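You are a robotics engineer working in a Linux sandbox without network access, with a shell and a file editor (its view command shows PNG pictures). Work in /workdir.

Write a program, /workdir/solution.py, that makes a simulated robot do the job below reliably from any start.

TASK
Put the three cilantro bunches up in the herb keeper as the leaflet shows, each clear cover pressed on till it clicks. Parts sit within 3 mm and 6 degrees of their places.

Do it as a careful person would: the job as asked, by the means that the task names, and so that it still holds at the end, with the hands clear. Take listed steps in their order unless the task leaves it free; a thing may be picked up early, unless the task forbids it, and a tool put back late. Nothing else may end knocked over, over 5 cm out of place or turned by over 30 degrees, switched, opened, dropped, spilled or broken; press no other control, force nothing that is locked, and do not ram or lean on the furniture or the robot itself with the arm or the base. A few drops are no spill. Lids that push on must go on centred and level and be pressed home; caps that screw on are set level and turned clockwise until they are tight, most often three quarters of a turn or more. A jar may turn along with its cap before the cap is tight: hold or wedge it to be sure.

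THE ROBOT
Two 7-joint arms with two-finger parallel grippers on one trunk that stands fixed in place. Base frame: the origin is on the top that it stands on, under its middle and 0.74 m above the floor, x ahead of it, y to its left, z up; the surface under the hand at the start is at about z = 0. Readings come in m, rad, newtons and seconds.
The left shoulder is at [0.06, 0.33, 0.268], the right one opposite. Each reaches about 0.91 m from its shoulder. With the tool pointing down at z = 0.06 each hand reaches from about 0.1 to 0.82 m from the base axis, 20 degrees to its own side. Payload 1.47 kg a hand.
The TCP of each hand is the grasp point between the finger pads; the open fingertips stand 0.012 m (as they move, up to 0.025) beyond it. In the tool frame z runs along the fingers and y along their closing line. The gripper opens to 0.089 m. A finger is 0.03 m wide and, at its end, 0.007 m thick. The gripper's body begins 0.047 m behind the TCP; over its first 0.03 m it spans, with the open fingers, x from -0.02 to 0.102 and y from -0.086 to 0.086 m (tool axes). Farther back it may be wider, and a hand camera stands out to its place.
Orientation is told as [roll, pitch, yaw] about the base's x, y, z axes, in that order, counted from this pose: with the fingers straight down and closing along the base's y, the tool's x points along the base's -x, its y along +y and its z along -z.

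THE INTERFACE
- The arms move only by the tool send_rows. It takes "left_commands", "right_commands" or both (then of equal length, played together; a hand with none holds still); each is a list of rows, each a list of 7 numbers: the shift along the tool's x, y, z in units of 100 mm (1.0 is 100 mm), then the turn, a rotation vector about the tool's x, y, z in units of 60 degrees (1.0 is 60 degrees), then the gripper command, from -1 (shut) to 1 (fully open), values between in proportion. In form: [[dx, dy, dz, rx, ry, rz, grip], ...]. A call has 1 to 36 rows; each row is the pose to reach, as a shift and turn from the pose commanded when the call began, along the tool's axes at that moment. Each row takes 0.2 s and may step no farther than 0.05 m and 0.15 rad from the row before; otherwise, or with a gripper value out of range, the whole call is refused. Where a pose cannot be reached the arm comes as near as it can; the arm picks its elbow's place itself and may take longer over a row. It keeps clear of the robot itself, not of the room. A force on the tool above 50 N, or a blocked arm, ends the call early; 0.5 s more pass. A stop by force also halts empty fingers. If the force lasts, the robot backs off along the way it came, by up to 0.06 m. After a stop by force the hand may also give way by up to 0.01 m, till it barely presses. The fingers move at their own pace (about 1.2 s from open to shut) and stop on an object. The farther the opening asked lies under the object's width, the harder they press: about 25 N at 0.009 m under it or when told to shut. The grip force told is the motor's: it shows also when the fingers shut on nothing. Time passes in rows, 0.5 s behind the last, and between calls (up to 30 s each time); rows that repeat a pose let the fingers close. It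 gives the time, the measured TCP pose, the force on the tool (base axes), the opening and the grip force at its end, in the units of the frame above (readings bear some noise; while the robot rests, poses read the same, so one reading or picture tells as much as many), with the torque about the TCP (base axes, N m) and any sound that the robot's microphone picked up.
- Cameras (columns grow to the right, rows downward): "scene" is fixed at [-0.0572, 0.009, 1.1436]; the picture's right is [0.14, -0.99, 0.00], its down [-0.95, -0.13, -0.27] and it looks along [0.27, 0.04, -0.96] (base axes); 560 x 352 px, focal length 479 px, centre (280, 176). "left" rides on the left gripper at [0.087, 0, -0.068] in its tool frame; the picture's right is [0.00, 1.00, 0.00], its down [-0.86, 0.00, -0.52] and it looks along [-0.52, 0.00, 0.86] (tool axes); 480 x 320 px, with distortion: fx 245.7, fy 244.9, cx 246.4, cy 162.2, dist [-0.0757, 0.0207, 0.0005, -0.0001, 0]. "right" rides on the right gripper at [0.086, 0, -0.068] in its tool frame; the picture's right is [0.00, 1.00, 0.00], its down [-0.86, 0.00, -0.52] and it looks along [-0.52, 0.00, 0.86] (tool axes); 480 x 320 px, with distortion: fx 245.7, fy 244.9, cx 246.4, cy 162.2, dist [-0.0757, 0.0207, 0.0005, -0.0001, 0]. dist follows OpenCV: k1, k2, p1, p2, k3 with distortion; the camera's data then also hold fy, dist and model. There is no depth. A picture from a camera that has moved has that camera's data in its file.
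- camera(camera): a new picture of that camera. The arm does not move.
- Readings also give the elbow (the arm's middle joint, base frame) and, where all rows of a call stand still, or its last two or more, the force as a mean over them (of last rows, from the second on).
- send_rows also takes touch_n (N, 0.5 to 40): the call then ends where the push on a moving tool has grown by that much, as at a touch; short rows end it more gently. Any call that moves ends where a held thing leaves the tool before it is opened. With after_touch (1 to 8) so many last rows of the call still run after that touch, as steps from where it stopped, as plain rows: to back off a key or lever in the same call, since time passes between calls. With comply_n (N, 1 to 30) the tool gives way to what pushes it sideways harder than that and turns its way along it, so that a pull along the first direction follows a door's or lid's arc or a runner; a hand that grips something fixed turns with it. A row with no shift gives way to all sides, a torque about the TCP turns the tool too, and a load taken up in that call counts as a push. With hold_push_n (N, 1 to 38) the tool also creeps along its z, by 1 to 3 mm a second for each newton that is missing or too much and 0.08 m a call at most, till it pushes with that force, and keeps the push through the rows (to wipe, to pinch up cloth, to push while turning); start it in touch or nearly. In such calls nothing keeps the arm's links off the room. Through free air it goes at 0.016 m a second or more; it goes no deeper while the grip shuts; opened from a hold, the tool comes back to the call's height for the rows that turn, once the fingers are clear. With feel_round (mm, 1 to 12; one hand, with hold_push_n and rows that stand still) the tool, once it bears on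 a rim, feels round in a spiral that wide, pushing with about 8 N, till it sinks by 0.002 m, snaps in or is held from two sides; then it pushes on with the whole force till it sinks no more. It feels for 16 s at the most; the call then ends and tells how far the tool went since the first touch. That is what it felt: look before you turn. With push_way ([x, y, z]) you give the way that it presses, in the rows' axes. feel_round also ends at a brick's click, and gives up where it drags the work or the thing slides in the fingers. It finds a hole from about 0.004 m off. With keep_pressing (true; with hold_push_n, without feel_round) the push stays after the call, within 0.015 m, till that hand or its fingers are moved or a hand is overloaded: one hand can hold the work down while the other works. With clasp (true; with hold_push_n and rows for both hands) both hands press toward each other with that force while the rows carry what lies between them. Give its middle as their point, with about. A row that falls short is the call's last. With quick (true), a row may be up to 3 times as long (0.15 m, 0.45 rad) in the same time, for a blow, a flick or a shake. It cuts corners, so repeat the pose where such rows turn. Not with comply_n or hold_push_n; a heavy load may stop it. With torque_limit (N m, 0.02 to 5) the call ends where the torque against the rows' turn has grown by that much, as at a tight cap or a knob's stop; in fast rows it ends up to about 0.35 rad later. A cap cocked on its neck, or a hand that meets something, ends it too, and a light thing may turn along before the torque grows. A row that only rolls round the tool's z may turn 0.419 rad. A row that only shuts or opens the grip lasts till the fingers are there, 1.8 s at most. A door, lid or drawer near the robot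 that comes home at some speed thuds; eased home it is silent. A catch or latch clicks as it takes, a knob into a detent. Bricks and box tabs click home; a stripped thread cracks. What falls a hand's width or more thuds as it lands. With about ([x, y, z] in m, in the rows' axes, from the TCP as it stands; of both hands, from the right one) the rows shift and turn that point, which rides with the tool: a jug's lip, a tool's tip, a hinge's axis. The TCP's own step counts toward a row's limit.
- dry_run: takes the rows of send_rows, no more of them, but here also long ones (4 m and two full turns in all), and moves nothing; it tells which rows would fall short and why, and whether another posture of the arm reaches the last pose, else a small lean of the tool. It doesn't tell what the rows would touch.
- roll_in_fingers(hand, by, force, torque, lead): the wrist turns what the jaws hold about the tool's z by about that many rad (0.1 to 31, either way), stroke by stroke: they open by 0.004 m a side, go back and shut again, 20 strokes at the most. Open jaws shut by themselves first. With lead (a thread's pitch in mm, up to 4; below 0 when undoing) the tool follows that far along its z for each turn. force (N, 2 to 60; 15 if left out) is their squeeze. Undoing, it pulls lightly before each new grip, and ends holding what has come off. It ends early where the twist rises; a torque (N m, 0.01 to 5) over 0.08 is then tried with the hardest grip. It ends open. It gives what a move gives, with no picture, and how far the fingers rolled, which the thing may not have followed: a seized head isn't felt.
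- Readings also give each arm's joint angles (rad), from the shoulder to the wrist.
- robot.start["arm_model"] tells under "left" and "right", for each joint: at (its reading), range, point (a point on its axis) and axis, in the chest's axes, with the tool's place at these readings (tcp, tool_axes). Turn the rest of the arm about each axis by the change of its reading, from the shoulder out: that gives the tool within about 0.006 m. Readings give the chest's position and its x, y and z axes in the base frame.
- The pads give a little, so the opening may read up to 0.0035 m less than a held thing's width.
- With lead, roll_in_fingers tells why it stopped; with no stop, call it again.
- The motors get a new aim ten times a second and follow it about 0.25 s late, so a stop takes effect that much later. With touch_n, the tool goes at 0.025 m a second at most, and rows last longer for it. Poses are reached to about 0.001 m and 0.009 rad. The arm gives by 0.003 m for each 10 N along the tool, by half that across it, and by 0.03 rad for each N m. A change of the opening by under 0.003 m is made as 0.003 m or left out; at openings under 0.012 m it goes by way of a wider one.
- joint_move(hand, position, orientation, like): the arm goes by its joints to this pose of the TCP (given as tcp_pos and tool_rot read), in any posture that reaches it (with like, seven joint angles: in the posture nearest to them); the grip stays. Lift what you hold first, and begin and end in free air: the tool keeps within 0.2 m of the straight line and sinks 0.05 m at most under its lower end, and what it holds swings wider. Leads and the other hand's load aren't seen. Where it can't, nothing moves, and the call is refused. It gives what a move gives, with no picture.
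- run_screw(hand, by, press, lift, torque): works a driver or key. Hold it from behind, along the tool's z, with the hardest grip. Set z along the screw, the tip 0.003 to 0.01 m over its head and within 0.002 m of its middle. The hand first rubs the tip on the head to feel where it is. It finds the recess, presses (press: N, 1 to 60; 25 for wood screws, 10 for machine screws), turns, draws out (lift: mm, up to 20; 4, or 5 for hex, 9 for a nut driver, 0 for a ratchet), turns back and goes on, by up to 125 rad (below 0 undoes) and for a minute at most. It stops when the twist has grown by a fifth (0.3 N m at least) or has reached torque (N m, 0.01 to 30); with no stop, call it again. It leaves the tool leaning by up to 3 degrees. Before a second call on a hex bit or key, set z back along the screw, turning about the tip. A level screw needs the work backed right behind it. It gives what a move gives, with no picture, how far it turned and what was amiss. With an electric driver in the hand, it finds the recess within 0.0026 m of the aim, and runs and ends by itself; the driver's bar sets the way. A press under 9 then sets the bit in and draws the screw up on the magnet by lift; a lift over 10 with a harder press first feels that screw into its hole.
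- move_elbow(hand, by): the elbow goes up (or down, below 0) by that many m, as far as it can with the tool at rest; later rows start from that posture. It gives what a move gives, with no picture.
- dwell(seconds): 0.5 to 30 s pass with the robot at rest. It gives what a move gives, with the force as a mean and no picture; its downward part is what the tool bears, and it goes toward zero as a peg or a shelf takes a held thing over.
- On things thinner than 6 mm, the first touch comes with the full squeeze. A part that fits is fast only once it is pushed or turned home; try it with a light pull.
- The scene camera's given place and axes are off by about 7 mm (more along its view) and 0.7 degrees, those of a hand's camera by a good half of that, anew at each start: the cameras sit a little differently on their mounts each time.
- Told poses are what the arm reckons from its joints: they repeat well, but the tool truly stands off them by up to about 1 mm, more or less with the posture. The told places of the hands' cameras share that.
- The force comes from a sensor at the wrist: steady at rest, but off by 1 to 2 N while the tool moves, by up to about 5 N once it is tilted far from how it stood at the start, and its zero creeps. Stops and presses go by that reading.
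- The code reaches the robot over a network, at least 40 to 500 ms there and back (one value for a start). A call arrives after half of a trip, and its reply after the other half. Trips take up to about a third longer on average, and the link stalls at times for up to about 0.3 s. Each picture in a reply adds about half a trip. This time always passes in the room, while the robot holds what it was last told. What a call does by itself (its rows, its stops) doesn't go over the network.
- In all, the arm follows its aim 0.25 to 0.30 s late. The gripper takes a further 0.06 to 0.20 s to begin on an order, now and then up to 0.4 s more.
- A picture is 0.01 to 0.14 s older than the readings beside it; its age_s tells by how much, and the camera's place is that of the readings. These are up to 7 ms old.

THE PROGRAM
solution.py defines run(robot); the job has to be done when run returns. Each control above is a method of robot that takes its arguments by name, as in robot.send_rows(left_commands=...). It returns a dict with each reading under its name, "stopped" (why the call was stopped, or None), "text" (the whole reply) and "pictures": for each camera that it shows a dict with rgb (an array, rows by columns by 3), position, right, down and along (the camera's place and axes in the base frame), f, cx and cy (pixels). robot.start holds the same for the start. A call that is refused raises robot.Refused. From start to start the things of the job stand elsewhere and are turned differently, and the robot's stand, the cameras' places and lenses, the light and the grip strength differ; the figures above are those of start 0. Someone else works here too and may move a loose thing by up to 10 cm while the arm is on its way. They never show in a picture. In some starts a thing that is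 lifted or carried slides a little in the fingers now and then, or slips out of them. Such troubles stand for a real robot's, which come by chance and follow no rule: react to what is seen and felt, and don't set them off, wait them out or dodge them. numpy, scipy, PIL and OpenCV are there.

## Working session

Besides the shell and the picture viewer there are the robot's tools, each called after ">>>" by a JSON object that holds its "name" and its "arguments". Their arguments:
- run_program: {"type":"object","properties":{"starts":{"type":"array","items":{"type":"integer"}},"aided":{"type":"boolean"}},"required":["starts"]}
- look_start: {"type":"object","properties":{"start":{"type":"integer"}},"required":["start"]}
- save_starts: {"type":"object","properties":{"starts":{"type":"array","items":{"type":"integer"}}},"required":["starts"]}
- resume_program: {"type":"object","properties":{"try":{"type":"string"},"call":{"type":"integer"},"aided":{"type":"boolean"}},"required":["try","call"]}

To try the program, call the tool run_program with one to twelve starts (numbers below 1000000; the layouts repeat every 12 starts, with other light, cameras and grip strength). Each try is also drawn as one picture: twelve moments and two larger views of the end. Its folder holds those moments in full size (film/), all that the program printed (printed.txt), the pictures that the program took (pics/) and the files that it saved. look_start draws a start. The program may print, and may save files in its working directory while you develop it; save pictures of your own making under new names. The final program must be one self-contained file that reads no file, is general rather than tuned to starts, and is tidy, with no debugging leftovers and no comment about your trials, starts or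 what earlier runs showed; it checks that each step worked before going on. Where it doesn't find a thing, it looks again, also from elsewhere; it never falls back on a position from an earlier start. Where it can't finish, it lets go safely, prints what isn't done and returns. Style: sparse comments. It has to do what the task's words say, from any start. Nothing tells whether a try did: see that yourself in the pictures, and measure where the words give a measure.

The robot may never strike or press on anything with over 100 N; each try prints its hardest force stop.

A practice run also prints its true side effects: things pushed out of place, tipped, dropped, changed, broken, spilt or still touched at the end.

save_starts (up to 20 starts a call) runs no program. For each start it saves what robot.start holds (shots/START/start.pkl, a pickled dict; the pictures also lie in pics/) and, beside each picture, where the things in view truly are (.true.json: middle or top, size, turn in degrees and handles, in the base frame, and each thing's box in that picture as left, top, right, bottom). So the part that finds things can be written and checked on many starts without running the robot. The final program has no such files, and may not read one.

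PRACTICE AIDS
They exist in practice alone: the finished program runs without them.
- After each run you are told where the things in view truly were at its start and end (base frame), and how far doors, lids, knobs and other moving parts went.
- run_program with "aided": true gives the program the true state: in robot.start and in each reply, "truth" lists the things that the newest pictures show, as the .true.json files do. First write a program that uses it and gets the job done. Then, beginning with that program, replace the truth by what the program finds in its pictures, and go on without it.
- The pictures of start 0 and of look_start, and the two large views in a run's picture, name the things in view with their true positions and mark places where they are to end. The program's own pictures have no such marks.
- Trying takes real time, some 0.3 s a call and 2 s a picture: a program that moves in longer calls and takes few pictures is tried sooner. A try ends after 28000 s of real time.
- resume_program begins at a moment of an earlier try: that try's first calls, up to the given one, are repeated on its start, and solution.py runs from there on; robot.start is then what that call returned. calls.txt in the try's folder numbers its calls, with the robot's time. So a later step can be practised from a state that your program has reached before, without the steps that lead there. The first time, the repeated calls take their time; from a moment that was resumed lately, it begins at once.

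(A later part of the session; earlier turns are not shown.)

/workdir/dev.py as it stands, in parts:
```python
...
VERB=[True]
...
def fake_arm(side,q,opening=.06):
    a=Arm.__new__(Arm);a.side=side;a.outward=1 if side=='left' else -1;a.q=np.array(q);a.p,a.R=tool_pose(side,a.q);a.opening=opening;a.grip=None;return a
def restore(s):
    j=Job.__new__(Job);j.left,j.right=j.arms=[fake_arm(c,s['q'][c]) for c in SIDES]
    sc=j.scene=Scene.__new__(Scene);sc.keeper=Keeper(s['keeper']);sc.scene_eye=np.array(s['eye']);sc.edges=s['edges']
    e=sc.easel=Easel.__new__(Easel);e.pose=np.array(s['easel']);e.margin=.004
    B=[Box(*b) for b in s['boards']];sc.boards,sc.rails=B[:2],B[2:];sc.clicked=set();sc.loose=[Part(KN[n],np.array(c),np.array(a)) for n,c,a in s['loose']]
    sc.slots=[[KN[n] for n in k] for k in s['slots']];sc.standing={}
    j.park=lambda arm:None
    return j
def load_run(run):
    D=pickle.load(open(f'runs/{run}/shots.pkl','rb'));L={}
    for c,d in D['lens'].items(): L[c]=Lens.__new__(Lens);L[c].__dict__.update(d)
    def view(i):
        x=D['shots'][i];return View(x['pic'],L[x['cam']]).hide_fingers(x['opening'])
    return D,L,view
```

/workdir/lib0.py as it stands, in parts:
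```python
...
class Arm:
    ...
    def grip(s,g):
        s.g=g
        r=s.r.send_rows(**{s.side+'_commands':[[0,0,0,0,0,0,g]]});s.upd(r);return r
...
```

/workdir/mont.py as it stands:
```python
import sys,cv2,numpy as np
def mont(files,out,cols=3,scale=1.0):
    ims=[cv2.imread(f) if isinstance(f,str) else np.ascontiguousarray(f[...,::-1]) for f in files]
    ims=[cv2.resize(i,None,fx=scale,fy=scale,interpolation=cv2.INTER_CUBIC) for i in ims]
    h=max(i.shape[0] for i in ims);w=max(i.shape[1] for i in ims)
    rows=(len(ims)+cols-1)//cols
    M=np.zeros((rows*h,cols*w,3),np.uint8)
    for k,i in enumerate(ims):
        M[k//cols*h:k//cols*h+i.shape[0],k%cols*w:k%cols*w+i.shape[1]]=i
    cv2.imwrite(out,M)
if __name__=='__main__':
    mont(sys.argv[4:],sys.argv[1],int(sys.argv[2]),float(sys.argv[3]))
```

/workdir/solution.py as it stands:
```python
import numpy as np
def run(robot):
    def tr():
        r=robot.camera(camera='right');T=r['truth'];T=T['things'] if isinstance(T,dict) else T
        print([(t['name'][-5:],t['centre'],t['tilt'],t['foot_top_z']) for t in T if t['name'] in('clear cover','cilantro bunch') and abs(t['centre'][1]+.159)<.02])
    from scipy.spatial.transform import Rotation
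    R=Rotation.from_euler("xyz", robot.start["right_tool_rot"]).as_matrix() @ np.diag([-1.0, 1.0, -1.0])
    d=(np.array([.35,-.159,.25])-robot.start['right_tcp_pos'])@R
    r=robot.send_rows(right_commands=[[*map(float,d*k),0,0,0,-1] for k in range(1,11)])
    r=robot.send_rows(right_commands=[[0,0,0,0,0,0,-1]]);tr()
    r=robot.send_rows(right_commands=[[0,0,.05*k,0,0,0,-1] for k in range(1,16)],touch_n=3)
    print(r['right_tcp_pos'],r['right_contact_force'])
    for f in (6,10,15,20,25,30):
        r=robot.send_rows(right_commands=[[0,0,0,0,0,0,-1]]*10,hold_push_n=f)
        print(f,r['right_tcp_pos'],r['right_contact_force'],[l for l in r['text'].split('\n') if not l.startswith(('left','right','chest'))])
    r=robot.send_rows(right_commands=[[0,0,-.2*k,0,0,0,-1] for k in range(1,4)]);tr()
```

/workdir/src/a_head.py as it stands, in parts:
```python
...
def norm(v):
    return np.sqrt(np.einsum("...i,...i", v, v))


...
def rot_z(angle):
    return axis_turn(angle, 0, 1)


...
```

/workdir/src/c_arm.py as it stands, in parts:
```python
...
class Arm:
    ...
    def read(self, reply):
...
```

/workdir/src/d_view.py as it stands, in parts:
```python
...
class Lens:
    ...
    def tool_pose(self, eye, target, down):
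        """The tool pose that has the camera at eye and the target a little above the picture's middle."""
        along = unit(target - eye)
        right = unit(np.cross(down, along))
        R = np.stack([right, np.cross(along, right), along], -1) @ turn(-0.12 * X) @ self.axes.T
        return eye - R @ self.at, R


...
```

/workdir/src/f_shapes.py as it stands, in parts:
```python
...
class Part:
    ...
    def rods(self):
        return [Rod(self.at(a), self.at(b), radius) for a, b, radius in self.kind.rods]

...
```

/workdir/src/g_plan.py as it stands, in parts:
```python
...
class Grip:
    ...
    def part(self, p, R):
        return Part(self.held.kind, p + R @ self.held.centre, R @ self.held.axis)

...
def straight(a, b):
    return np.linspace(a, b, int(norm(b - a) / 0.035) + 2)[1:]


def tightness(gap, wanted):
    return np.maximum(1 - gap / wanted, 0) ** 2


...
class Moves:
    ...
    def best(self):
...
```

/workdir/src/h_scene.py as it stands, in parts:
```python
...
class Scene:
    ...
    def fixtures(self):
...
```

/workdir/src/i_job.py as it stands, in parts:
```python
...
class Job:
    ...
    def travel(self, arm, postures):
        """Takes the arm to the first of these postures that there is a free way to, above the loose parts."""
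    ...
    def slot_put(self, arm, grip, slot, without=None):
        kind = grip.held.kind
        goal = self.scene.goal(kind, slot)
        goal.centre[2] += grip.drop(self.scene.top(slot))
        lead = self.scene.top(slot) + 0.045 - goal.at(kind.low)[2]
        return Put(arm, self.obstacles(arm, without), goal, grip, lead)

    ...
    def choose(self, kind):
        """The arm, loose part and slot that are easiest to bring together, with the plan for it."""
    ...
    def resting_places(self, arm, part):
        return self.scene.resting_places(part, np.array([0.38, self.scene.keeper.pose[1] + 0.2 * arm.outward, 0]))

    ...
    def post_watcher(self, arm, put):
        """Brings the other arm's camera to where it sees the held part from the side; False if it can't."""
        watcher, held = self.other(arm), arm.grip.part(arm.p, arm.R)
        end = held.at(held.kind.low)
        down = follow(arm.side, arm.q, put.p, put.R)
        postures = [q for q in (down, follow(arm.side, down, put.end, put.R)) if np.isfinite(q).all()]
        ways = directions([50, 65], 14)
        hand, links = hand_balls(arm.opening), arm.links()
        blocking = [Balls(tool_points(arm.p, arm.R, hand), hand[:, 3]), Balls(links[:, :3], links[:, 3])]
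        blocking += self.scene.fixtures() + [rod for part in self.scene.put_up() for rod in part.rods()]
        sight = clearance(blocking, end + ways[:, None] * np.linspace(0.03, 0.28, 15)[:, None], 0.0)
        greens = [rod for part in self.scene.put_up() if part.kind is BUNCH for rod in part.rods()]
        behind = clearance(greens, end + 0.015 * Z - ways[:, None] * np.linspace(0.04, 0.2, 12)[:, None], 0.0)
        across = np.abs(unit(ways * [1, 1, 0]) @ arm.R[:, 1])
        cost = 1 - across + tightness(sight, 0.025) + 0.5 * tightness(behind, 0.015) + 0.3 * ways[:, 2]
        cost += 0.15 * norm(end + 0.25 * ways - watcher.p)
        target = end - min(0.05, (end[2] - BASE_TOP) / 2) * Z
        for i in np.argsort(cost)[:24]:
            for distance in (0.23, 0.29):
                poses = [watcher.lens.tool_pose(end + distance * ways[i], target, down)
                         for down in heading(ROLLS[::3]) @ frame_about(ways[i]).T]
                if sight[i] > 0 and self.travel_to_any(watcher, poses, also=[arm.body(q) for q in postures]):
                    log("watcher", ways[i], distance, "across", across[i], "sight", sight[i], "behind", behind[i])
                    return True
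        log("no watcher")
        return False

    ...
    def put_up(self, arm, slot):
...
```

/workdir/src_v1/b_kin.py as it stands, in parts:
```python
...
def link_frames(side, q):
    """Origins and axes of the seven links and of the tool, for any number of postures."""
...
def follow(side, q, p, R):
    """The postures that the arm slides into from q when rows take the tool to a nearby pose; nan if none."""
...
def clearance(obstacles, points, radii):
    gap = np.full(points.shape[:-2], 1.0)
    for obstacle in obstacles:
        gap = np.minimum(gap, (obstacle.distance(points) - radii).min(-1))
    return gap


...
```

View /workdir/v/a.png

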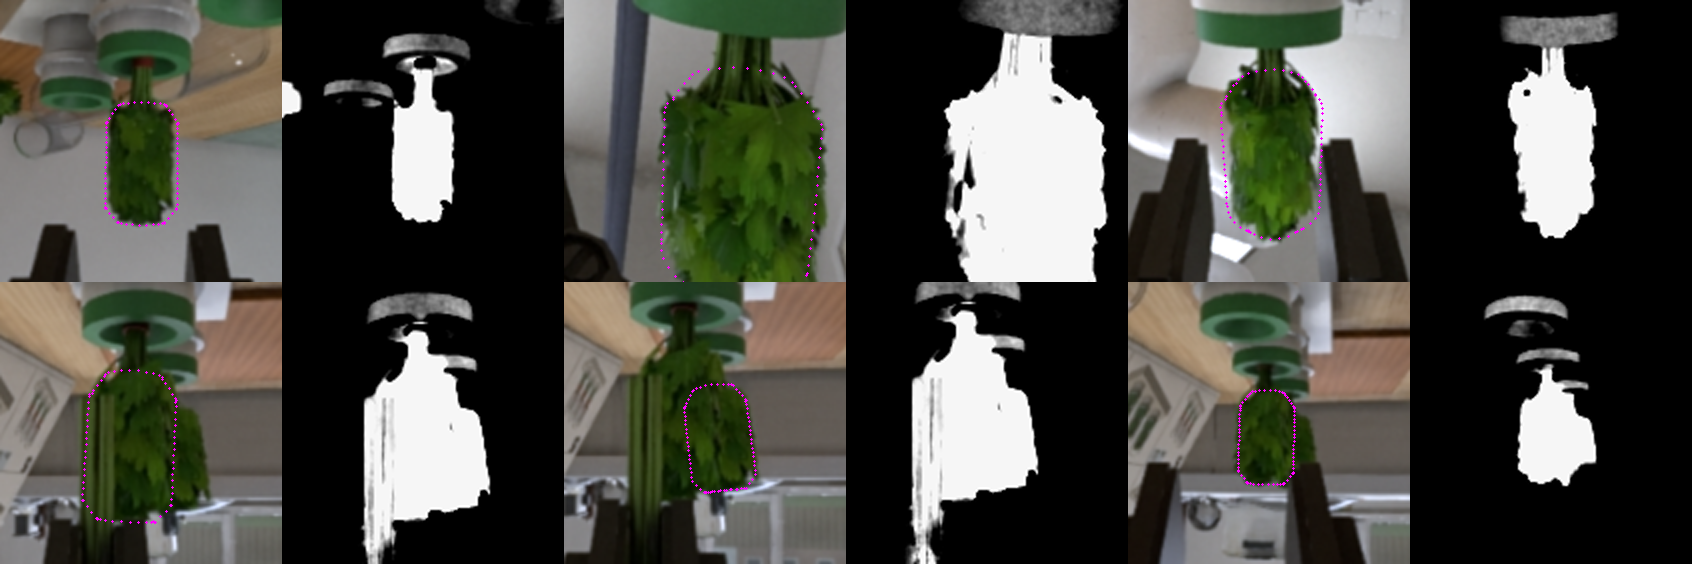

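```bash
cd /workdir; python3 - <<'E'
def sub(f,a,b):
    s=open(f).read(); assert a in s,(f,a); open(f,'w').write(s.replace(a,b,1))
f='src/i_job.py'
s=open(f).read()
a=s.index("        blocking += self.scene.fixtures()");b=s.index("        across = ")
s=s[:a]+'''        beside = [part for part in self.scene.put_up() if norm((part.centre - end)[:2]) > 0.04]
        blocking += self.scene.fixtures() + [rod for part in beside for rod in part.rods()]
        greens = [rod for part in beside if part.kind is BUNCH for rod in part.rods()]
        marks = [end, end - 0.075 * Z] if held.kind is COVER else [end + 0.01 * Z]
        rays = ways[:, None] * np.linspace(0.03, 0.28, 18)[:, None]
        sight = clearance(blocking, np.hstack([mark + rays for mark in marks]), 0.0)
        behind = clearance(greens, marks[-1] - rays, 0.0)
'''+s[b:]
s=s.replace("tightness(sight, 0.025) + 0.5 * tightness(behind, 0.015)","tightness(sight, 0.025) + 0.3 * tightness(np.maximum(behind, 0), 0.02)")
open(f,'w').write(s)
E
cat mk.sh; ./mk.sh; python3 -c "
import ast;ast.parse(open('solution.py').read())"; python3 -m pyflakes solution.py 2>&1 | head -5
cat > t3.py <<'E'
exec(open('dev.py').read())
VERB[0]=False
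# fake robot dry test of planning-only functions
s=dict(q=dict(left=[-0.784,-0.726,0.305,2.478,0.204,1.37,2.552],right=[0.798,0.068,0.058,1.684,-0.005,1.389,-2.288]),keeper=[.35,-.074,0],eye=[-.057,.009,1.14],edges=(.446,-.593),easel=[.608,.149,.137],
 boards=[((.315,.214,0),rot_z(0.),CUP_BOARD),((.353,-.372,0),rot_z(0.),HERB_BOARD),((.246,-.372,0),rot_z(0.),(.007,.112,.022))],loose=[('bunch',(.29,-.298,.03),(1.,0,0)),('cover',(.449,-.216,.029),(0,1.,0))],slots=[['cup','stem holder'],['cup','stem holder','bunch'],['cup','stem holder']])
j=restore(s)
def setq(arm,q): arm.q=q;arm.p,arm.R=tool_pose(arm.side,q);return True
def trav(arm,postures): return len(postures)>0 and setq(arm,postures[0])
j.travel=trav;VERB[0]=True
for kind in (BUNCH,COVER):
    t=time.time();arm,part,slot,(c,grip,pick,put)=j.choose(kind);print(arm.side,slot,c,grip.held.axis,put.R[:,1],time.time()-t)
    arm.grip=grip;arm.opening=grip.width;setq(arm,put.postures[0]);t=time.time();print(j.post_watcher(arm,put),time.time()-t);arm.grip=None
    print([(p.centre,p.axis) for p in j.resting_places(arm,part)][:3])
    j.left=j.arms[0]=fake_arm('left',s['q']['left'])
    j.left.lens=None
    break
E
sed -i "s/a.grip=None;return a/a.grip=None;a.asked=opening;st=pickle.load(open('shots\/0\/start.pkl','rb'));a.lens=Arm(type('R',(),{'start':st}),side).lens;return a/" dev.py; python3 t3.py
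```

```text
#!/bin/sh
cd /workdir; cat src/*.py dev_tail.py $1 > solution.py; python3 -m py_compile solution.py
python3.13: No module named pyflakes
right 0 3.57889243191562 [ 0.9659  0.     -0.2588] [0.5   0.866 0.   ] 4.272212982177734
watcher [0.417, 0.8047, 0.4226] 0.23 across 0.999 sight 0.0177 behind 0.0184
True 0.35445094108581543
[(array([ 0.37 , -0.333,  0.031]), array([1., 0., 0.])), (array([ 0.38 , -0.343,  0.031]), array([0., 1., 0.])), (array([ 0.39 , -0.333,  0.031]), array([-1.,  0.,  0.]))]
```

>>> {"name": "run_program", "arguments": {"starts": [1,5,2,7], "aided": true}}

```text
start 1: the program ran to its end; ended at 4763 s after 2144 calls; force stops 1, the hardest at 50 N; side effects: none; picture: runs/015_start1/film.png
truly, at the start (base frame, m): keeper cup middle [0.236, 0.124, 0.039], turned -21.0 degrees; stem holder middle [0.325, 0.099, 0.028], turned 97.0 degrees; cilantro bunch middle [0.3, -0.298, 0.03], turned -90.0 degrees; keeper cup middle [0.26, 0.216, 0.039], turned -93.0 degrees; stem holder middle [0.396, 0.175, 0.028], turned -18.0 degrees; cilantro bunch middle [0.3, -0.373, 0.03], turned -90.0 degrees; keeper cup middle [0.217, 0.319, 0.039], turned 131.0 degrees; stem holder middle [0.414, 0.277, 0.028], turned -21.0 degrees; cilantro bunch middle [0.3, -0.448, 0.03], turned -90.0 degrees; clear cover middle [0.408, -0.287, 0.038], turned 163.0 degrees; clear cover middle [0.45, -0.164, 0.028], turned 89.0 degrees; clear cover middle [0.448, -0.503, 0.037], turned 177.0 degrees; herb keeper base middle [0.35, -0.074, 0.016], turned -90.0 degrees; cup board middle [0.315, 0.213, 0.005], turned -93.0 degrees; herb keeper leaflet middle [0.603, 0.149, 0.133], turned -82.0 degrees; herb board middle [0.353, -0.373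, 0.011], turned -90.0 degrees
truly, at the end (base frame, m): keeper cup middle [0.366, -0.262, 0.042], turned -38.0 degrees; cilantro bunch middle [0.345, -0.159, 0.09], turned 41.0 degrees; keeper cup middle [0.349, -0.159, 0.043], turned 130.0 degrees; stem holder middle [0.349, -0.158, 0.064], turned -19.0 degrees; cilantro bunch middle [0.406, -0.229, 0.033], turned -7.0 degrees; clear cover middle [0.437, -0.302, 0.038], turned 151.0 degrees; clear cover middle [0.58, -0.193, 0.056], turned -100.0 degrees; clear cover middle [0.425, -0.215, 0.033], turned 100.0 degrees; herb board middle [0.353, -0.373, 0.011], turned -90.0 degrees; cup board middle [0.315, 0.213, 0.005], turned -93.0 degrees
truly, parts that move: top right island unit drawer slides from 0 (shut) to 475 (open) mm: 0 at the start, 0 to 0 on the way, 0 at the end

start 5: the program ran to its end; ended at 1210 s after 659 calls; force stops 0; side effects: none; picture: runs/015_start5/film.png
truly, at the start (base frame, m): keeper cup middle [0.231, 0.113, 0.039], turned 112.0 degrees; stem holder middle [0.313, 0.107, 0.028], turned -21.0 degrees; cilantro bunch middle [0.242, -0.289, 0.03], turned -90.0 degrees; keeper cup middle [0.19, 0.233, 0.039], turned 111.0 degrees; stem holder middle [0.289, 0.25, 0.028], turned 82.0 degrees; cilantro bunch middle [0.242, -0.364, 0.03], turned -90.0 degrees; keeper cup middle [0.224, 0.349, 0.039], turned 42.0 degrees; stem holder middle [0.363, 0.256, 0.028], turned -91.0 degrees; cilantro bunch middle [0.242, -0.439, 0.03], turned -90.0 degrees; clear cover middle [0.2, -0.191, 0.033], turned 149.0 degrees; clear cover middle [0.416, -0.17, 0.028], turned -62.0 degrees; clear cover middle [0.382, -0.509, 0.035], turned -134.0 degrees; herb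 keeper leaflet middle [0.542, 0.205, 0.133], turned -83.0 degrees; herb keeper base middle [0.3, -0.074, 0.016], turned -90.0 degrees; cup board middle [0.268, 0.228, 0.005], turned -87.0 degrees
truly, at the end (base frame, m): keeper cup middle [0.3, -0.075, 0.043], turned 112.0 degrees; stem holder middle [0.313, 0.107, 0.028], turned -21.0 degrees; cilantro bunch middle [0.242, -0.289, 0.03], turned -90.0 degrees; keeper cup middle [0.19, 0.233, 0.039], turned 111.0 degrees; stem holder middle [0.289, 0.25, 0.028], turned 82.0 degrees; cilantro bunch middle [0.242, -0.364, 0.03], turned -90.0 degrees; keeper cup middle [0.581, -0.131, 0.029], turned -35.0 degrees; stem holder middle [0.363, 0.256, 0.028], turned -91.0 degrees; cilantro bunch middle [0.242, -0.439, 0.03], turned -90.0 degrees; clear cover middle [0.2, -0.191, 0.033], turned 149.0 degrees; clear cover middle [0.416, -0.17, 0.028], turned -62.0 degrees; clear cover middle [0.382, -0.509, 0.035], turned -134.0 degrees; herb board middle [0.295, -0.364, 0.011], turned -90.0 degrees; cup board middle [0.268, 0.228, 0.005], turned -87.0 degrees

start 2: the program ran to its end; ended at 3727 s after 1804 calls; force stops 5, the hardest at 56 N; side effects: none; picture: runs/015_start2/film.png
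truly, at the start (base frame, m): keeper cup middle [0.227, 0.188, 0.039], turned -113.0 degrees; stem holder middle [0.21, 0.425, 0.024], turned 175.0 degrees; cilantro bunch middle [0.245, -0.26, 0.03], turned -93.0 degrees; keeper cup middle [0.21, 0.276, 0.039], turned -90.0 degrees; stem holder middle [0.289, 0.314, 0.028], turned -16.0 degrees; cilantro bunch middle [0.242, -0.335, 0.03], turned -93.0 degrees; keeper cup middle [0.42, 0.394, 0.026], turned 87.0 degrees; stem holder middle [0.296, 0.387, 0.028], turned -172.0 degrees; cilantro bunch middle [0.239, -0.41, 0.03], turned -93.0 degrees; clear cover middle [0.413, -0.12, 0.028], turned 47.0 degrees; clear cover middle [0.428, -0.314, 0.038], turned 169.0 degrees; clear cover middle [0.422, -0.418, 0.038], turned 62.0 degrees; herb keeper leaflet middle [0.536, 0.225, 0.133], turned -96.0 degrees; cup board middle [0.265, 0.276, 0.005], turned -90.0 degrees; herb keeper base middle [0.3, -0.024, 0.016], turned -90.0 degrees
truly, at the end (base frame, m): keeper cup middle [0.395, -0.087, 0.027], turned 140.0 degrees; stem holder middle [0.3, -0.11, 0.064], turned -155.0 degrees; cilantro bunch middle [0.296, -0.109, 0.09], turned 26.0 degrees; keeper cup middle [0.299, 0.062, 0.043], turned -79.0 degrees; stem holder middle [0.424, -0.051, 0.025], turned -153.0 degrees; cilantro bunch middle [0.299, 0.064, 0.09], turned 170.0 degrees; keeper cup middle [0.3, -0.11, 0.043], turned 40.0 degrees; stem holder middle [0.3, 0.063, 0.064], turned 170.0 degrees; cilantro bunch middle [0.427, -0.048, 0.025], turned 141.0 degrees; clear cover middle [0.432, -0.136, 0.028], turned -40.0 degrees; clear cover middle [0.444, -0.029, 0.027], turned -40.0 degrees; clear cover middle [0.299, 0.062, 0.118], turned 160.0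 degrees; herb board middle [0.295, -0.337, 0.011], turned -93.0 degrees; cup board middle [0.265, 0.276, 0.005], turned -90.0 degrees
truly, parts that move: top right island unit drawer slides from 0 (shut) to 475 (open) mm: 0 at the start, 0 to 0 on the way, 0 at the end

start 7: the program ran to its end; ended at 3168 s after 1592 calls; force stops 0; side effects: none; picture: runs/015_start7/film.png
truly, at the start (base frame, m): keeper cup middle [0.408, 0.253, 0.039], turned 0.0 degrees; stem holder middle [0.335, 0.146, 0.028], turned -123.0 degrees; cilantro bunch middle [0.301, -0.281, 0.03], turned -98.0 degrees; keeper cup middle [0.26, 0.226, 0.039], turned -90.0 degrees; stem holder middle [0.329, 0.279, 0.028], turned -178.0 degrees; cilantro bunch middle [0.291, -0.355, 0.03], turned -98.0 degrees; keeper cup middle [0.193, 0.321, 0.035], turned -99.0 degrees; stem holder middle [0.345, 0.396, 0.022], turned -166.0 degrees; cilantro bunch middle [0.281, -0.43, 0.03], turned -98.0 degrees; clear cover middle [0.483, -0.216, 0.028], turned 158.0 degrees; clear cover middle [0.447, -0.377, 0.066], turned -98.0 degrees; clear cover middle [0.435, -0.466, 0.066], turned -98.0 degrees; herb keeper base middle [0.35, -0.074, 0.016], turned -90.0 degrees; herb keeper leaflet middle [0.62, 0.149, 0.133], turned -99.0 degrees; cup board middle [0.315, 0.226, 0.005], turned -90.0 degrees; herb board middle [0.344, -0.363, 0.011], turned -98.0 degrees
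truly, at the end (base frame, m): keeper cup middle [0.351, 0.011, 0.043], turned -20.0 degrees; stem holder middle [0.091, 0.002, 0.026], turned 108.0 degrees; cilantro bunch middle [0.349, 0.011, 0.09], turned -81.0 degrees; keeper cup middle [0.111, 0.043, 0.028], turned 155.0 degrees; stem holder middle [0.351, 0.012, 0.064], turned 159.0 degrees; cilantro bunch middle [0.09, -0.001, 0.025], turned -25.0 degrees; keeper cup middle [0.35, -0.16, 0.043], turned 70.0 degrees; stem holder middle [0.345, 0.396, 0.022], turned -166.0 degrees; cilantro bunch middle [0.281, -0.43, 0.03], turned -98.0 degrees; clear cover middle [0.483, -0.216, 0.028], turned 158.0 degrees; clear cover middle [0.079, -0.025, 0.028], turned -25.0 degrees; clear cover middle [0.351, 0.011, 0.118], turned -124.0 degrees; herb board middle [0.344, -0.363, 0.011], turned -98.0 degrees; cup board middle [0.315, 0.226, 0.005], turned -90.0 degrees
```

```bash
cd /workdir; for s in 1 5 2 7; do echo "== $s"; grep -n "TROUBLE\|STOP\|SOUND\|^take\|Trace" runs/015_start$s/log.txt | cut -c1-130 | awk '{ if ($0 ~ /take/) {split($0,a," "); printf "%s:%s ", a[1], a[3]} else print "\n" $0 }' | grep -v '^$' | head -16; done
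```

```text
== 1
66:take:cup 91:take:cup 116:take:cup 142:take:stem 167:take:stem 192:take:stem 217:take:bunch 
225:  STOP call 196 joint_move stopped (right hand): the arm was blocked (forearm on something outside); the commanded pose is now
226:TROUBLE the arm was stopped on its way: stopped (right hand): the arm was blocked (forearm on something outside); the commande
227:  STOP call 199 joint_move stopped (right hand): the arm was blocked (forearm on something outside); the commanded pose is now
228:TROUBLE the arm was stopped on its way: stopped (right hand): the arm was blocked (forearm on something outside); the commande
229:  STOP call 202 joint_move stopped (right hand): the arm was blocked (forearm on something outside); the commanded pose is now
230:TROUBLE the arm was stopped on its way: stopped (right hand): the arm was blocked (forearm on something outside); the commande
231:  STOP call 205 joint_move stopped (right hand): the arm was blocked (forearm on something outside); the commanded pose is now
232:TROUBLE the arm was stopped on its way: stopped (right hand): the arm was blocked (forearm on something outside); the commande
257:take:bunch 282:take:bunch 
290:TROUBLE there is no way to the keeper with the bunch None
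328:take:bunch 352:take:bunch 
360:  STOP call 323 joint_move stopped (right hand): the arm was blocked (forearm on something outside); the commanded pose is now
361:TROUBLE the arm was stopped on its way: stopped (right hand): the arm was blocked (forearm on something outside); the commande
383:take:bunch 416:take:cover 
444:TROUBLE the cover is not seen in its place [0.3498, -0.0742, 0.0655]
== 5
66:take:cup 
89:TROUBLE the cup is not seen in its place [0.2989, -0.0743, 0.043]
190:take:cup 
252:TROUBLE the cup does not go into its place None
280:take:cup 
287:  STOP call 192 send_rows stopped in row 9 (left hand): the held thing left the tool; the commanded pose is now the measured o
288:TROUBLE the cup slipped out of the fingers [0.5812, -0.2343, 0.1228]
301:take:cup 
366:TROUBLE the cup does not go into its place None
392:take:cup 
454:TROUBLE the cup does not go into its place None
483:take:cup 
490:TROUBLE the cup could not be gripped [0.5795, -0.1302, 0.0296]
504:take:cup 
566:TROUBLE the cup does not go into its place None
594:take:cup 
== 2
76:take:cup 102:take:cup 131:take:cup 153:take:cup 188:take:stem 215:take:stem 241:take:stem 
247:TROUBLE the stem holder could not be gripped [0.2106, 0.4244, 0.0244]
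257:take:stem 284:take:bunch 
292:TROUBLE there is no way to the keeper with the bunch None
321:take:bunch 345:take:bunch 370:take:bunch 402:take:cover 
432:TROUBLE the cover is not seen in its place [0.2999, -0.0246, 0.0655]
579:  STOP call 455 joint_move stopped (left hand): the force on the tool passed its limit at 50 N (the readings are from after th
580:TROUBLE the arm was stopped on its way: stopped (left hand): the force on the tool passed its limit at 50 N (the readings are 
846:TROUBLE no cup is in sight [0.2999, -0.0246, 0.0]
1089:TROUBLE no cup is in sight [0.2999, -0.0246, 0.0]
1286:take:stem 
1292:TROUBLE the stem holder could not be gripped [0.4253, -0.0501, 0.0259]
1388:  STOP call 860 joint_move stopped (left hand): the force on the tool passed its limit at 50 N (the readings are from after t
1389:TROUBLE the arm was stopped on its way: stopped (left hand): the force on the tool passed its limit at 50 N (the readings are
1390:  STOP call 863 joint_move stopped (left hand): the force on the tool passed its limit at 56 N (the readings are from after t
1391:TROUBLE the arm was stopped on its way: stopped (left hand): the force on the tool passed its limit at 56 N (the readings are
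== 7
66:take:cup 91:take:cup 116:take:cup 142:take:stem 167:take:stem 193:take:stem 
199:TROUBLE the stem holder could not be gripped [0.3442, 0.3964, 0.0215]
210:take:stem 
216:TROUBLE the stem holder could not be gripped [0.3458, 0.3964, 0.023]
227:take:stem 
233:TROUBLE the stem holder could not be gripped [0.3459, 0.3962, 0.0234]
244:take:stem 
250:TROUBLE the stem holder could not be gripped [0.3455, 0.3959, 0.0224]
261:take:stem 
267:TROUBLE the stem holder could not be gripped [0.3457, 0.3963, 0.0226]
278:take:stem 
284:TROUBLE the stem holder could not be gripped [0.3458, 0.3956, 0.0232]
295:take:stem 
301:TROUBLE the stem holder could not be gripped [0.3442, 0.3962, 0.022]
312:take:stem 
318:TROUBLE the stem holder could not be gripped [0.3447, 0.3963, 0.0214]
```

```bash
cd /workdir; f(){ sed -n "$2p" runs/015_start$1/log.txt | grep -v "^  pic\|^  snap" | cut -c1-230; echo; }; f 1 217,226; f 1 416,450;  f 5 66,100; f 7 193,199
```

```text
take right bunch [0.2892, -0.298, 0.0314] [1.0, -0.0008, -0.0044] grip [-0.0139, 0.0, 0.0032] [-0.8192, 0.0, -0.5736] costs 0.5403 1.1596 R [-0.5772, 0.0005, -0.8166] [-0.8166, 0.0007, 0.5772]
travel right 2 miss 0.0701 t 413.1
confirm bunch [0.2884, -0.298, 0.0315] [1.0, 0.0053, -0.0038] 1 met 0.8053 0.8001
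   TRUE before bunch [0.3, -0.298, 0.03] tilt 90 est-true [-1.0, -0.0, 2.4] 89.4
at part [-0.105, -0.2377, -0.1548] [-0.5, 0.0, 0.4]
shut 0.0112 11.1 [-0.6, -0.1, 0.5]
lifted 0.0112 11.4 [-0.4, -0.6, 0.2]
  STOP call 196 joint_move stopped (right hand): the arm was blocked (forearm on something outside); the commanded pose is now the measured one
TROUBLE the arm was stopped on its way: stopped (right hand): the arm was blocked (forearm on something outside); the commanded pose is now the measured one [0.2872, -0.2974, 0.172]

take right cover [0.4427, -0.5545, 0.0371] [0.1138, 0.9932, 0.0261] grip [0.0422, 0.0, 0.0829] [-0.5, 0.0, -0.866] costs 0.6919 0.8673 R [-0.0971, -0.8471, -0.5225] [-0.0595, -0.5191, 0.8527]
travel right 2 miss 0.0149 t 902.1
confirm cover [0.4427, -0.5548, 0.0359] [0.1059, 0.9931, 0.0509] 1 met 0.5984 0.3302
   TRUE before cover [0.448, -0.503, 0.037] tilt 89 est-true [0.6, 0.5, 0.9] 88.3
at part [-0.0912, 0.286, 0.5626] [-0.7, 0.1, 0.6]
shut 0.0549 22.9 [-1.0, 0.2, 0.8]
lifted 0.0549 22.6 [-0.8, -0.5, 0.2]
travel right 2 miss 0.028 t 924.4
put 1 0.5338 [0.25, 0.433, -0.866] [-0.433, -0.75, -0.5]
travel left 1 miss 0.0081 t 926.8
watcher [-0.703, 0.572, 0.4226] 0.23 across 0.9876 sight 0.0449 behind 0.0451
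held fits 0.4341 0.4339 [-0.0035, -0.0015, 0.0014] 0.3426
hold [0.9, -1.1, 0.4] 0.7749
   TRUE held cover [0.351, -0.073, 0.262] tilt 2 est-true [0.5, -2.0, 1.3] 0.7
base from here [0.0177, 0.2376, -0.9465, 0.4338] 0.6144
lean [-0.0034, -0.0597, 0.9982] 0.6753 0.0676
   TRUE leaning bunch [0.349, -0.077, 0.09] tilt 4 est-true [0.7, 0.6, -0.1] 3.4
down [0.4, 0.4, 2.9] [-0.7, 0.1, 1.4]
push 12 {} [0.3466, -0.0772, 0.16] [-3.3, -1.2, 11.5] hardest press of base, trunk or arm so far: 68 N|stops so far: 5
push 20 {} [0.3478, -0.0766, 0.1586] [-3.5, -2.2, 19.3] heard: snap|hardest press of base, trunk or arm so far: 68 N|stops so far: 5
push 32 {} [0.3492, -0.0756, 0.1406] [-4.2, -0.9, 24.5] hardest press of base, trunk or arm so far: 68 N|stops so far: 5
confirm cover [0.3512, -0.074, 0.0667] [-0.0647, -0.0297, 0.9975] 2 met 0.3267 0.2047
   TRUE put cover [0.351, -0.074, 0.118] tilt 0 est-true [-1.2, -0.2, 0.0] 0.0
TROUBLE the cover is not seen in its place [0.3498, -0.0742, 0.0655]
travel left 1 miss 0.0353 t 965.2
travel right 1 miss 0.0652 t 967.0
travel right 1 miss 0.0952 t 969.9
travel right 1 miss 0.0206 t 973.6

take left cup [0.2298, 0.113, 0.0395] [-0.0079, 0.0023, 1.0] grip [0.0, 0.0, 0.0211] [0.0, 0.0, -1.0] costs 0.0 0.1832 R [0.0079, -0.0023, -1.0] [0.9848, -0.1736, 0.0082]
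travel left 1 miss 0.0103 t 81.8
confirm cup [0.23, 0.1135, 0.0398] [0.0072, 0.001, 1.0] 1 met 0.8048 0.9897
   TRUE before cup [0.231, 0.113, 0.039] tilt 0 est-true [-1.4, 0.3, 0.3] 0.4
at part [0.2202, 0.2258, -0.2946] [-0.1, -0.1, 0.1]
shut 0.0556 27.1 [-0.1, 0.0, 0.4]
lifted 0.0556 26.9 [0.0, -0.1, -0.4]
travel left 1 miss 0.0564 t 99.7
put 1 0.1437 [0.0, 0.0, -1.0] [0.9848, -0.1736, 0.0]
travel right 1 miss 0.0018 t 102.2
watcher [0.6186, -0.6624, 0.4226] 0.29 across 0.6028 sight 0.0153 behind 1.0
held fits 0.5035 0.5077 [-0.0165, 0.0189, -0.0157] 0.2866
hold [0.1679, 0.2201, 0.3107] 0.074
   TRUE held cup [0.3, -0.074, 0.106] tilt 1 est-true [-1.2, -0.3, 0.4] 0.2
base from here [-0.2073, 0.0477, -0.453, -0.6033] 0.5448
down [0.7983, -0.2543, 0.5328] [-0.1, 0.1, 0.6]
confirm cup [0.298, -0.0735, 0.043] [0.0069, -0.0032, 1.0] 2 met 0.5682 0.1368
   TRUE put cup [0.3, -0.074, 0.043] tilt 0 est-true [-1.1, -0.3, 0.0] 0.0
TROUBLE the cup is not seen in its place [0.2989, -0.0743, 0.043]
travel left 1 miss 0.0229 t 117.3
travel right 1 miss 0.0022 t 120.5
travel right 1 miss 0.0224 t 123.0
travel right 1 miss 0.0059 t 124.7
base from here [1.0, -0.2, -3.0, -1.3] 0.777
confirm cup [0.2999, 0.0105, 0.0432] [-0.0337, -0.0126, 0.9994] 3 met 0.2438 0.0463
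   TRUE put cup [0.3, -0.074, 0.043] tilt 0 est-true [-1.0, 84.7, 0.0] 0.0
confirm cup [0.3011, -0.0743, 0.046] [-0.0085, 0.0182, 0.9998] 3 met 0.5137 0.07

take left stem holder [0.3442, 0.3964, 0.0215] [-0.1138, 0.9841, 0.1367] grip [0.013, 0.0, 0.011] [-1.0, 0.0, -0.0] costs 1.9272 0.7298 R [-0.0157, 0.1358, -0.9906] [0.1138, -0.9841, -0.1367]
travel left 1 miss 0.0791 t 367.4
confirm stem holder [0.3459, 0.3964, 0.0229] [-0.1098, 0.9833, 0.1452] 1 met 0.8402 0.8188
   TRUE before stem holder [0.345, 0.396, 0.022] tilt 83 est-true [0.6, 0.2, 1.2] 81.9
at part [-0.0, -1.0, 7.5] [-0.4, -1.1, -0.2]
TROUBLE the stem holder could not be gripped [0.3442, 0.3964, 0.0215]
```

```bash
cd /workdir; f(){ sed -n "$2p" runs/015_start$1/log.txt | grep -v "^  snap\|^confirm" | cut -c1-200; echo; }; f 1 257,263; f 1 282,291; f 1 352,360; f 2 241,247; f 2 257,264; f 2 284,292; grep -c . runs/015_start1/calls.txt; sed -n 192,200p runs/015_start1/calls.txt; sed -n 12,20p src/b_kin.py
```

```text
take right bunch [0.2908, -0.4451, 0.0314] [0.9985, 0.0319, 0.0435] grip [-0.0139, 0.0, 0.0032] [-0.8192, 0.0, -0.5736] costs 0.5403 0.7713 R [-0.5371, -0.0172, -0.8433] [-0.8429, -0.027, 0.5374]
travel right 1 miss 0.0332 t 520.5
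  pic 57 call 230
   TRUE before bunch [0.3, -0.448, 0.03] tilt 90 est-true [0.8, 0.4, -1.2] 88.8
at part [-0.0286, -0.1701, 0.2255] [0.0, -0.3, 0.7]
shut 0.0112 11.4 [0.0, -0.2, 0.8]

take right bunch [0.2903, -0.3709, 0.0316] [0.9992, 0.02, 0.0359] grip [0.0097, 0.0, 0.0103] [0.9659, 0.0, -0.2588] costs 0.4583 0.464 R [-0.2239, -0.0045, -0.9746] [0.9744, 0.0195, -0.224]
travel right 2 miss 0.0056 t 601.5
  pic 62 call 253
   TRUE before bunch [0.3, -0.373, 0.03] tilt 90 est-true [0.3, 0.5, -1.1] 89.2
at part [0.0132, 0.0212, 0.0864] [-0.2, -0.5, 0.4]
shut 0.0112 6.6 [-0.3, -0.1, 0.6]
lifted 0.0112 6.0 [-0.4, -0.6, 0.2]
TROUBLE there is no way to the keeper with the bunch None
travel right 1 miss 0.013 t 624.5

take right bunch [0.1903, -0.1528, 0.017] [1.0, 0.002, -0.0039] grip [-0.0139, 0.0, 0.0072] [-0.8192, 0.0, -0.5736] costs 0.9883 1.3408 R [-0.5768, -0.0011, -0.8169] [-0.8169, -0.0016, 0.5768]
travel right 3 miss 0.0456 t 757.0
  pic 77 call 317
   TRUE before bunch [0.2, -0.153, 0.02] tilt 90 est-true [0.4, 0.3, -3.0] 90.0
at part [-0.1616, 0.6106, 0.0853] [-0.2, -0.4, 0.7]
shut 0.0112 10.6 [-0.2, -0.5, 0.7]
lifted 0.0112 10.5 [-0.7, -0.3, 0.5]
  STOP call 323 joint_move stopped (right hand): the arm was blocked (forearm on something outside); the commanded pose is now the measured one

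take left stem holder [0.2106, 0.4244, 0.0244] [-0.004, 0.3741, 0.9274] grip [0.0034, 0.0, 0.0236] [-0.2588, 0.0, -0.9659] costs 0.248 1.0765 R [0.0039, -0.1214, -0.9926] [0.001, -0.9926, 0.1214]
travel left 1 miss 0.0639 t 487.7
  pic 55 call 218
   TRUE before stem holder [0.21, 0.425, 0.024] tilt 22 est-true [0.5, -0.6, 0.1] 21.9
at part [-0.4, 5.1, 38.6] [-0.2, 0.2, 0.0]
TROUBLE the stem holder could not be gripped [0.2106, 0.4244, 0.0244]

take left stem holder [0.2104, 0.4243, 0.0246] [0.0046, 0.3822, 0.9241] grip [0.0065, 0.0, 0.0173] [-0.5, 0.0, -0.866] costs 0.1919 0.7485 R [-0.0908, 0.1241, -0.9881] [0.1481, -0.9795, -0.1367]
travel left 1 miss 0.0297 t 515.8
  pic 59 call 233
   TRUE before stem holder [0.21, 0.425, 0.024] tilt 22 est-true [0.2, -0.7, 0.4] 22.4
at part [0.1599, -0.2326, 0.197] [-0.4, 0.0, 0.3]
shut 0.0452 19.6 [-0.3, -0.1, 0.4]
lifted 0.0452 19.2 [-0.1, 0.2, -0.2]

take right bunch [0.2344, -0.2585, 0.0318] [0.999, -0.0437, 0.0029] grip [0.0097, 0.0, 0.0103] [0.9659, 0.0, -0.2588] costs 0.4583 0.9247 R [-0.2632, -0.1564, -0.952] [0.9638, -0.0871, -0.2521]
travel right 2 miss 0.0029 t 605.8
  pic 64 call 262
   TRUE before bunch [0.245, -0.26, 0.03] tilt 90 est-true [-2.0, 2.0, 0.0] 90.2
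at part [-0.5981, -0.0025, 0.039] [0.0, -0.2, 1.2]
shut 0.0109 8.5 [0.0, -0.2, 1.2]
lifted 0.0109 9.1 [0.0, -0.3, 0.4]
TROUBLE there is no way to the keeper with the bunch None

2141
192 426.8 s send_rows
193 428.1 s send_rows
194 429.5 s send_rows
195 432.5 s send_rows
196 436.0 s joint_move
197 437.2 s dwell
198 438.4 s dwell
199 441.5 s joint_move
200 442.7 s dwell
LINK_CAPSULES = [  # frame, ends, radius; of the right arm, the left one is its mirror image
    (0, (0, 0, -.22), (0, 0, -.10), .052), (0, (0, -.015, -.03), (0, .07, 0), .053),
    (1, (0, .07, .05), (0, .07, .125), .05), (1, (0, 0, .12), (0, 0, .19), .05),
    (2, (.025, .01, -.05), (.0525, .015, 0), .049), (2, (.0525, -.025, 0), (.0525, -.065, 0), .05),
    (3, (-.04, -.068, .04), (-.0775, -.068, .075), .047), (3, (-.0775, -.005, .075), (-.0775, 0, .19), .045),
    (4, (0, -.03, -.125), (0, -.06, -.04), .037),
    (5, (0, -.055, 0), (0, .015, 0), .043), (5, (-.076, 0, -.022), (-.076, 0, .09), .043)]
```

```bash
cd /workdir; cat > t2.py <<'E'
exec(open('dev.py').read())
D,L,view=load_run('015_start1')
S=D['shots']
for i,s in enumerate(S):
    if 185<s['call']<215 or 310<s['call']<335:
        q=s['q']['right'];o,_=link_frames('right',q);print(i,s['call'],s['cam'],np.round(q,2),'elbow',o[3],'wrist',o[5],o[6],'tcp',o[7])
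print(D['snaps'][6]['edges'],D['snaps'][6]['easel'])
E
python3 t2.py; ls runs/015_start1/film
```

```text
50 190 right [ 1.83 -0.38 -1.67  2.17 -0.22  1.55 -2.8 ] elbow [ 0.1397 -0.4253  0.5385] wrist [ 0.4482 -0.3237  0.405 ] [ 0.4507 -0.2976  0.2846] tcp [ 0.3643 -0.2973  0.1622]
77 317 right [ 1.33 -0.15 -0.83  2.4   0.18  1.39 -2.7 ] elbow [ 0.0953 -0.3492  0.5629] wrist [ 0.3561 -0.1855  0.3942] [ 0.3561 -0.1528  0.2754] tcp [ 0.2696 -0.1529  0.1531]
(np.float64(0.44600000000000006), np.float64(-0.5930000000000002)) [0.6085 0.1494 0.1359]
00_0s.png
01_89s.png
02_187s.png
03_487s.png
04_879s.png
05_1216s.png
06_1670s.png
07_2284s.png
08_2966s.png
09_3648s.png
10_4260s.png
11_4763s.png
```

```bash
cd /workdir; cat > solution.py <<'E'
def run(robot):
    print({k:v for k,v in robot.start.items() if k in('right_joint angles','right_elbow','right_tcp_pos','right_tool_rot','left_joint angles','stopped')})
    robot.camera(camera='scene');robot.camera(camera='left')
E
cat > t3.py <<'E'
exec(open('dev.py').read())
D,L,view=load_run('015_start1');VERB[0]=False
j=restore(D['snaps'][6]);j.left.q=D['shots'][50]['q']['left']
arm,part,slot,(c,grip,pick,put)=j.choose(BUNCH)
q=D['shots'][50]['q']['right']
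for p in np.vstack([straight(pick.start,pick.p),straight(pick.p,pick.end)]): q=follow('right',q,p,pick.R)
arm.q=q;arm.p,arm.R=tool_pose('right',q);arm.grip=grip;arm.opening=.0112;j.scene.loose.remove(part)
put=j.slot_put(arm,grip,slot).best();print(q,arm.p,'\n',put.postures[:2])
def jl(q): print('step',q,tool_pose('right',q)[0],link_frames('right',q)[0][3]);arm.q=q;return True
arm.joint_line=jl;arm.reply={'time_s':0};j.travel(arm,put.postures)
E
python3 t3.py
```

```text
[ 1.2594 -0.5308 -1.0906  2.4562 -0.2503  1.5686 -2.6842] [ 0.2795 -0.298   0.1705] 
 [[ 1.387   0.0248 -0.1607  2.3486 -0.9026  1.3517 -0.7329]
 [-0.2114  0.3971  1.5432  2.3137 -1.1288  1.6665 -0.57  ]]
step [ 1.387   0.0248 -0.1607  2.3486 -0.9026  1.3517 -0.7329] [ 0.3417 -0.0674  0.1794] [ 0.0791 -0.2735  0.5596]
```

>>> {"name": "resume_program", "arguments": {"try": "015_start1", "call": 196}}

```text
start 1: the program ran to its end; ended at 435 s after 2 calls; force stops 0; side effects: keeper bunch0 is still touched; picture: runs/016_start1/film.png
truly, at the start (base frame, m): keeper cup middle [0.236, 0.124, 0.039], turned -21.0 degrees; stem holder middle [0.325, 0.099, 0.028], turned 97.0 degrees; cilantro bunch middle [0.3, -0.298, 0.03], turned -90.0 degrees; keeper cup middle [0.26, 0.216, 0.039], turned -93.0 degrees; stem holder middle [0.396, 0.175, 0.028], turned -18.0 degrees; cilantro bunch middle [0.3, -0.373, 0.03], turned -90.0 degrees; keeper cup middle [0.217, 0.319, 0.039], turned 131.0 degrees; stem holder middle [0.414, 0.277, 0.028], turned -21.0 degrees; cilantro bunch middle [0.3, -0.448, 0.03], turned -90.0 degrees; clear cover middle [0.408, -0.287, 0.038], turned 163.0 degrees; clear cover middle [0.45, -0.164, 0.028], turned 89.0 degrees; clear cover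 middle [0.448, -0.503, 0.037], turned 177.0 degrees; herb keeper base middle [0.35, -0.074, 0.016], turned -90.0 degrees; cup board middle [0.315, 0.213, 0.005], turned -93.0 degrees; herb keeper leaflet middle [0.603, 0.149, 0.133], turned -82.0 degrees; herb board middle [0.353, -0.373, 0.011], turned -90.0 degrees
truly, at the end (base frame, m): keeper cup middle [0.351, 0.012, 0.043], turned -10.0 degrees; stem holder middle [0.351, -0.074, 0.064], turned 98.0 degrees; cilantro bunch middle [0.306, -0.298, 0.16], turned -91.0 degrees; keeper cup middle [0.35, -0.074, 0.043], turned -93.0 degrees; stem holder middle [0.351, 0.012, 0.064], turned -16.0 degrees; cilantro bunch middle [0.3, -0.373, 0.03], turned -90.0 degrees; keeper cup middle [0.351, -0.159, 0.043], turned 130.0 degrees; stem holder middle [0.35, -0.159, 0.064], turned -20.0 degrees; cilantro bunch middle [0.3, -0.448, 0.03], turned -90.0 degrees; clear cover middle [0.406, -0.287, 0.037], turned 163.0 degrees; clear cover middle [0.45, -0.164, 0.028], turned 89.0 degrees; clear cover middle [0.448, -0.503, 0.037], turned 177.0 degrees; herb board middle [0.353, -0.373, 0.011], turned -90.0 degrees; herb keeper base middle [0.35, -0.074, 0.016], turned -90.0 degrees; cup board middle [0.315, 0.213, 0.005], turned -93.0 degrees
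{'stopped': 'stopped (right hand): the arm was blocked (forearm on something outside); the commanded pose is now the measured one', 'left_joint angles': [0.206, -0.829, -0.119, 2.135, -0.089, 1.829, 1.674], 'right_tcp_pos': [0.2855, -0.2973, 0.1723], 'right_tool_rot': [-0.007, 0.562, -0.017], 'right_joint angles': [1.234, -0.567, -1.052, 2.468, -0.278, 1.545, -2.646], 'right_elbow': [0.0581, -0.4733, 0.5288]}
```

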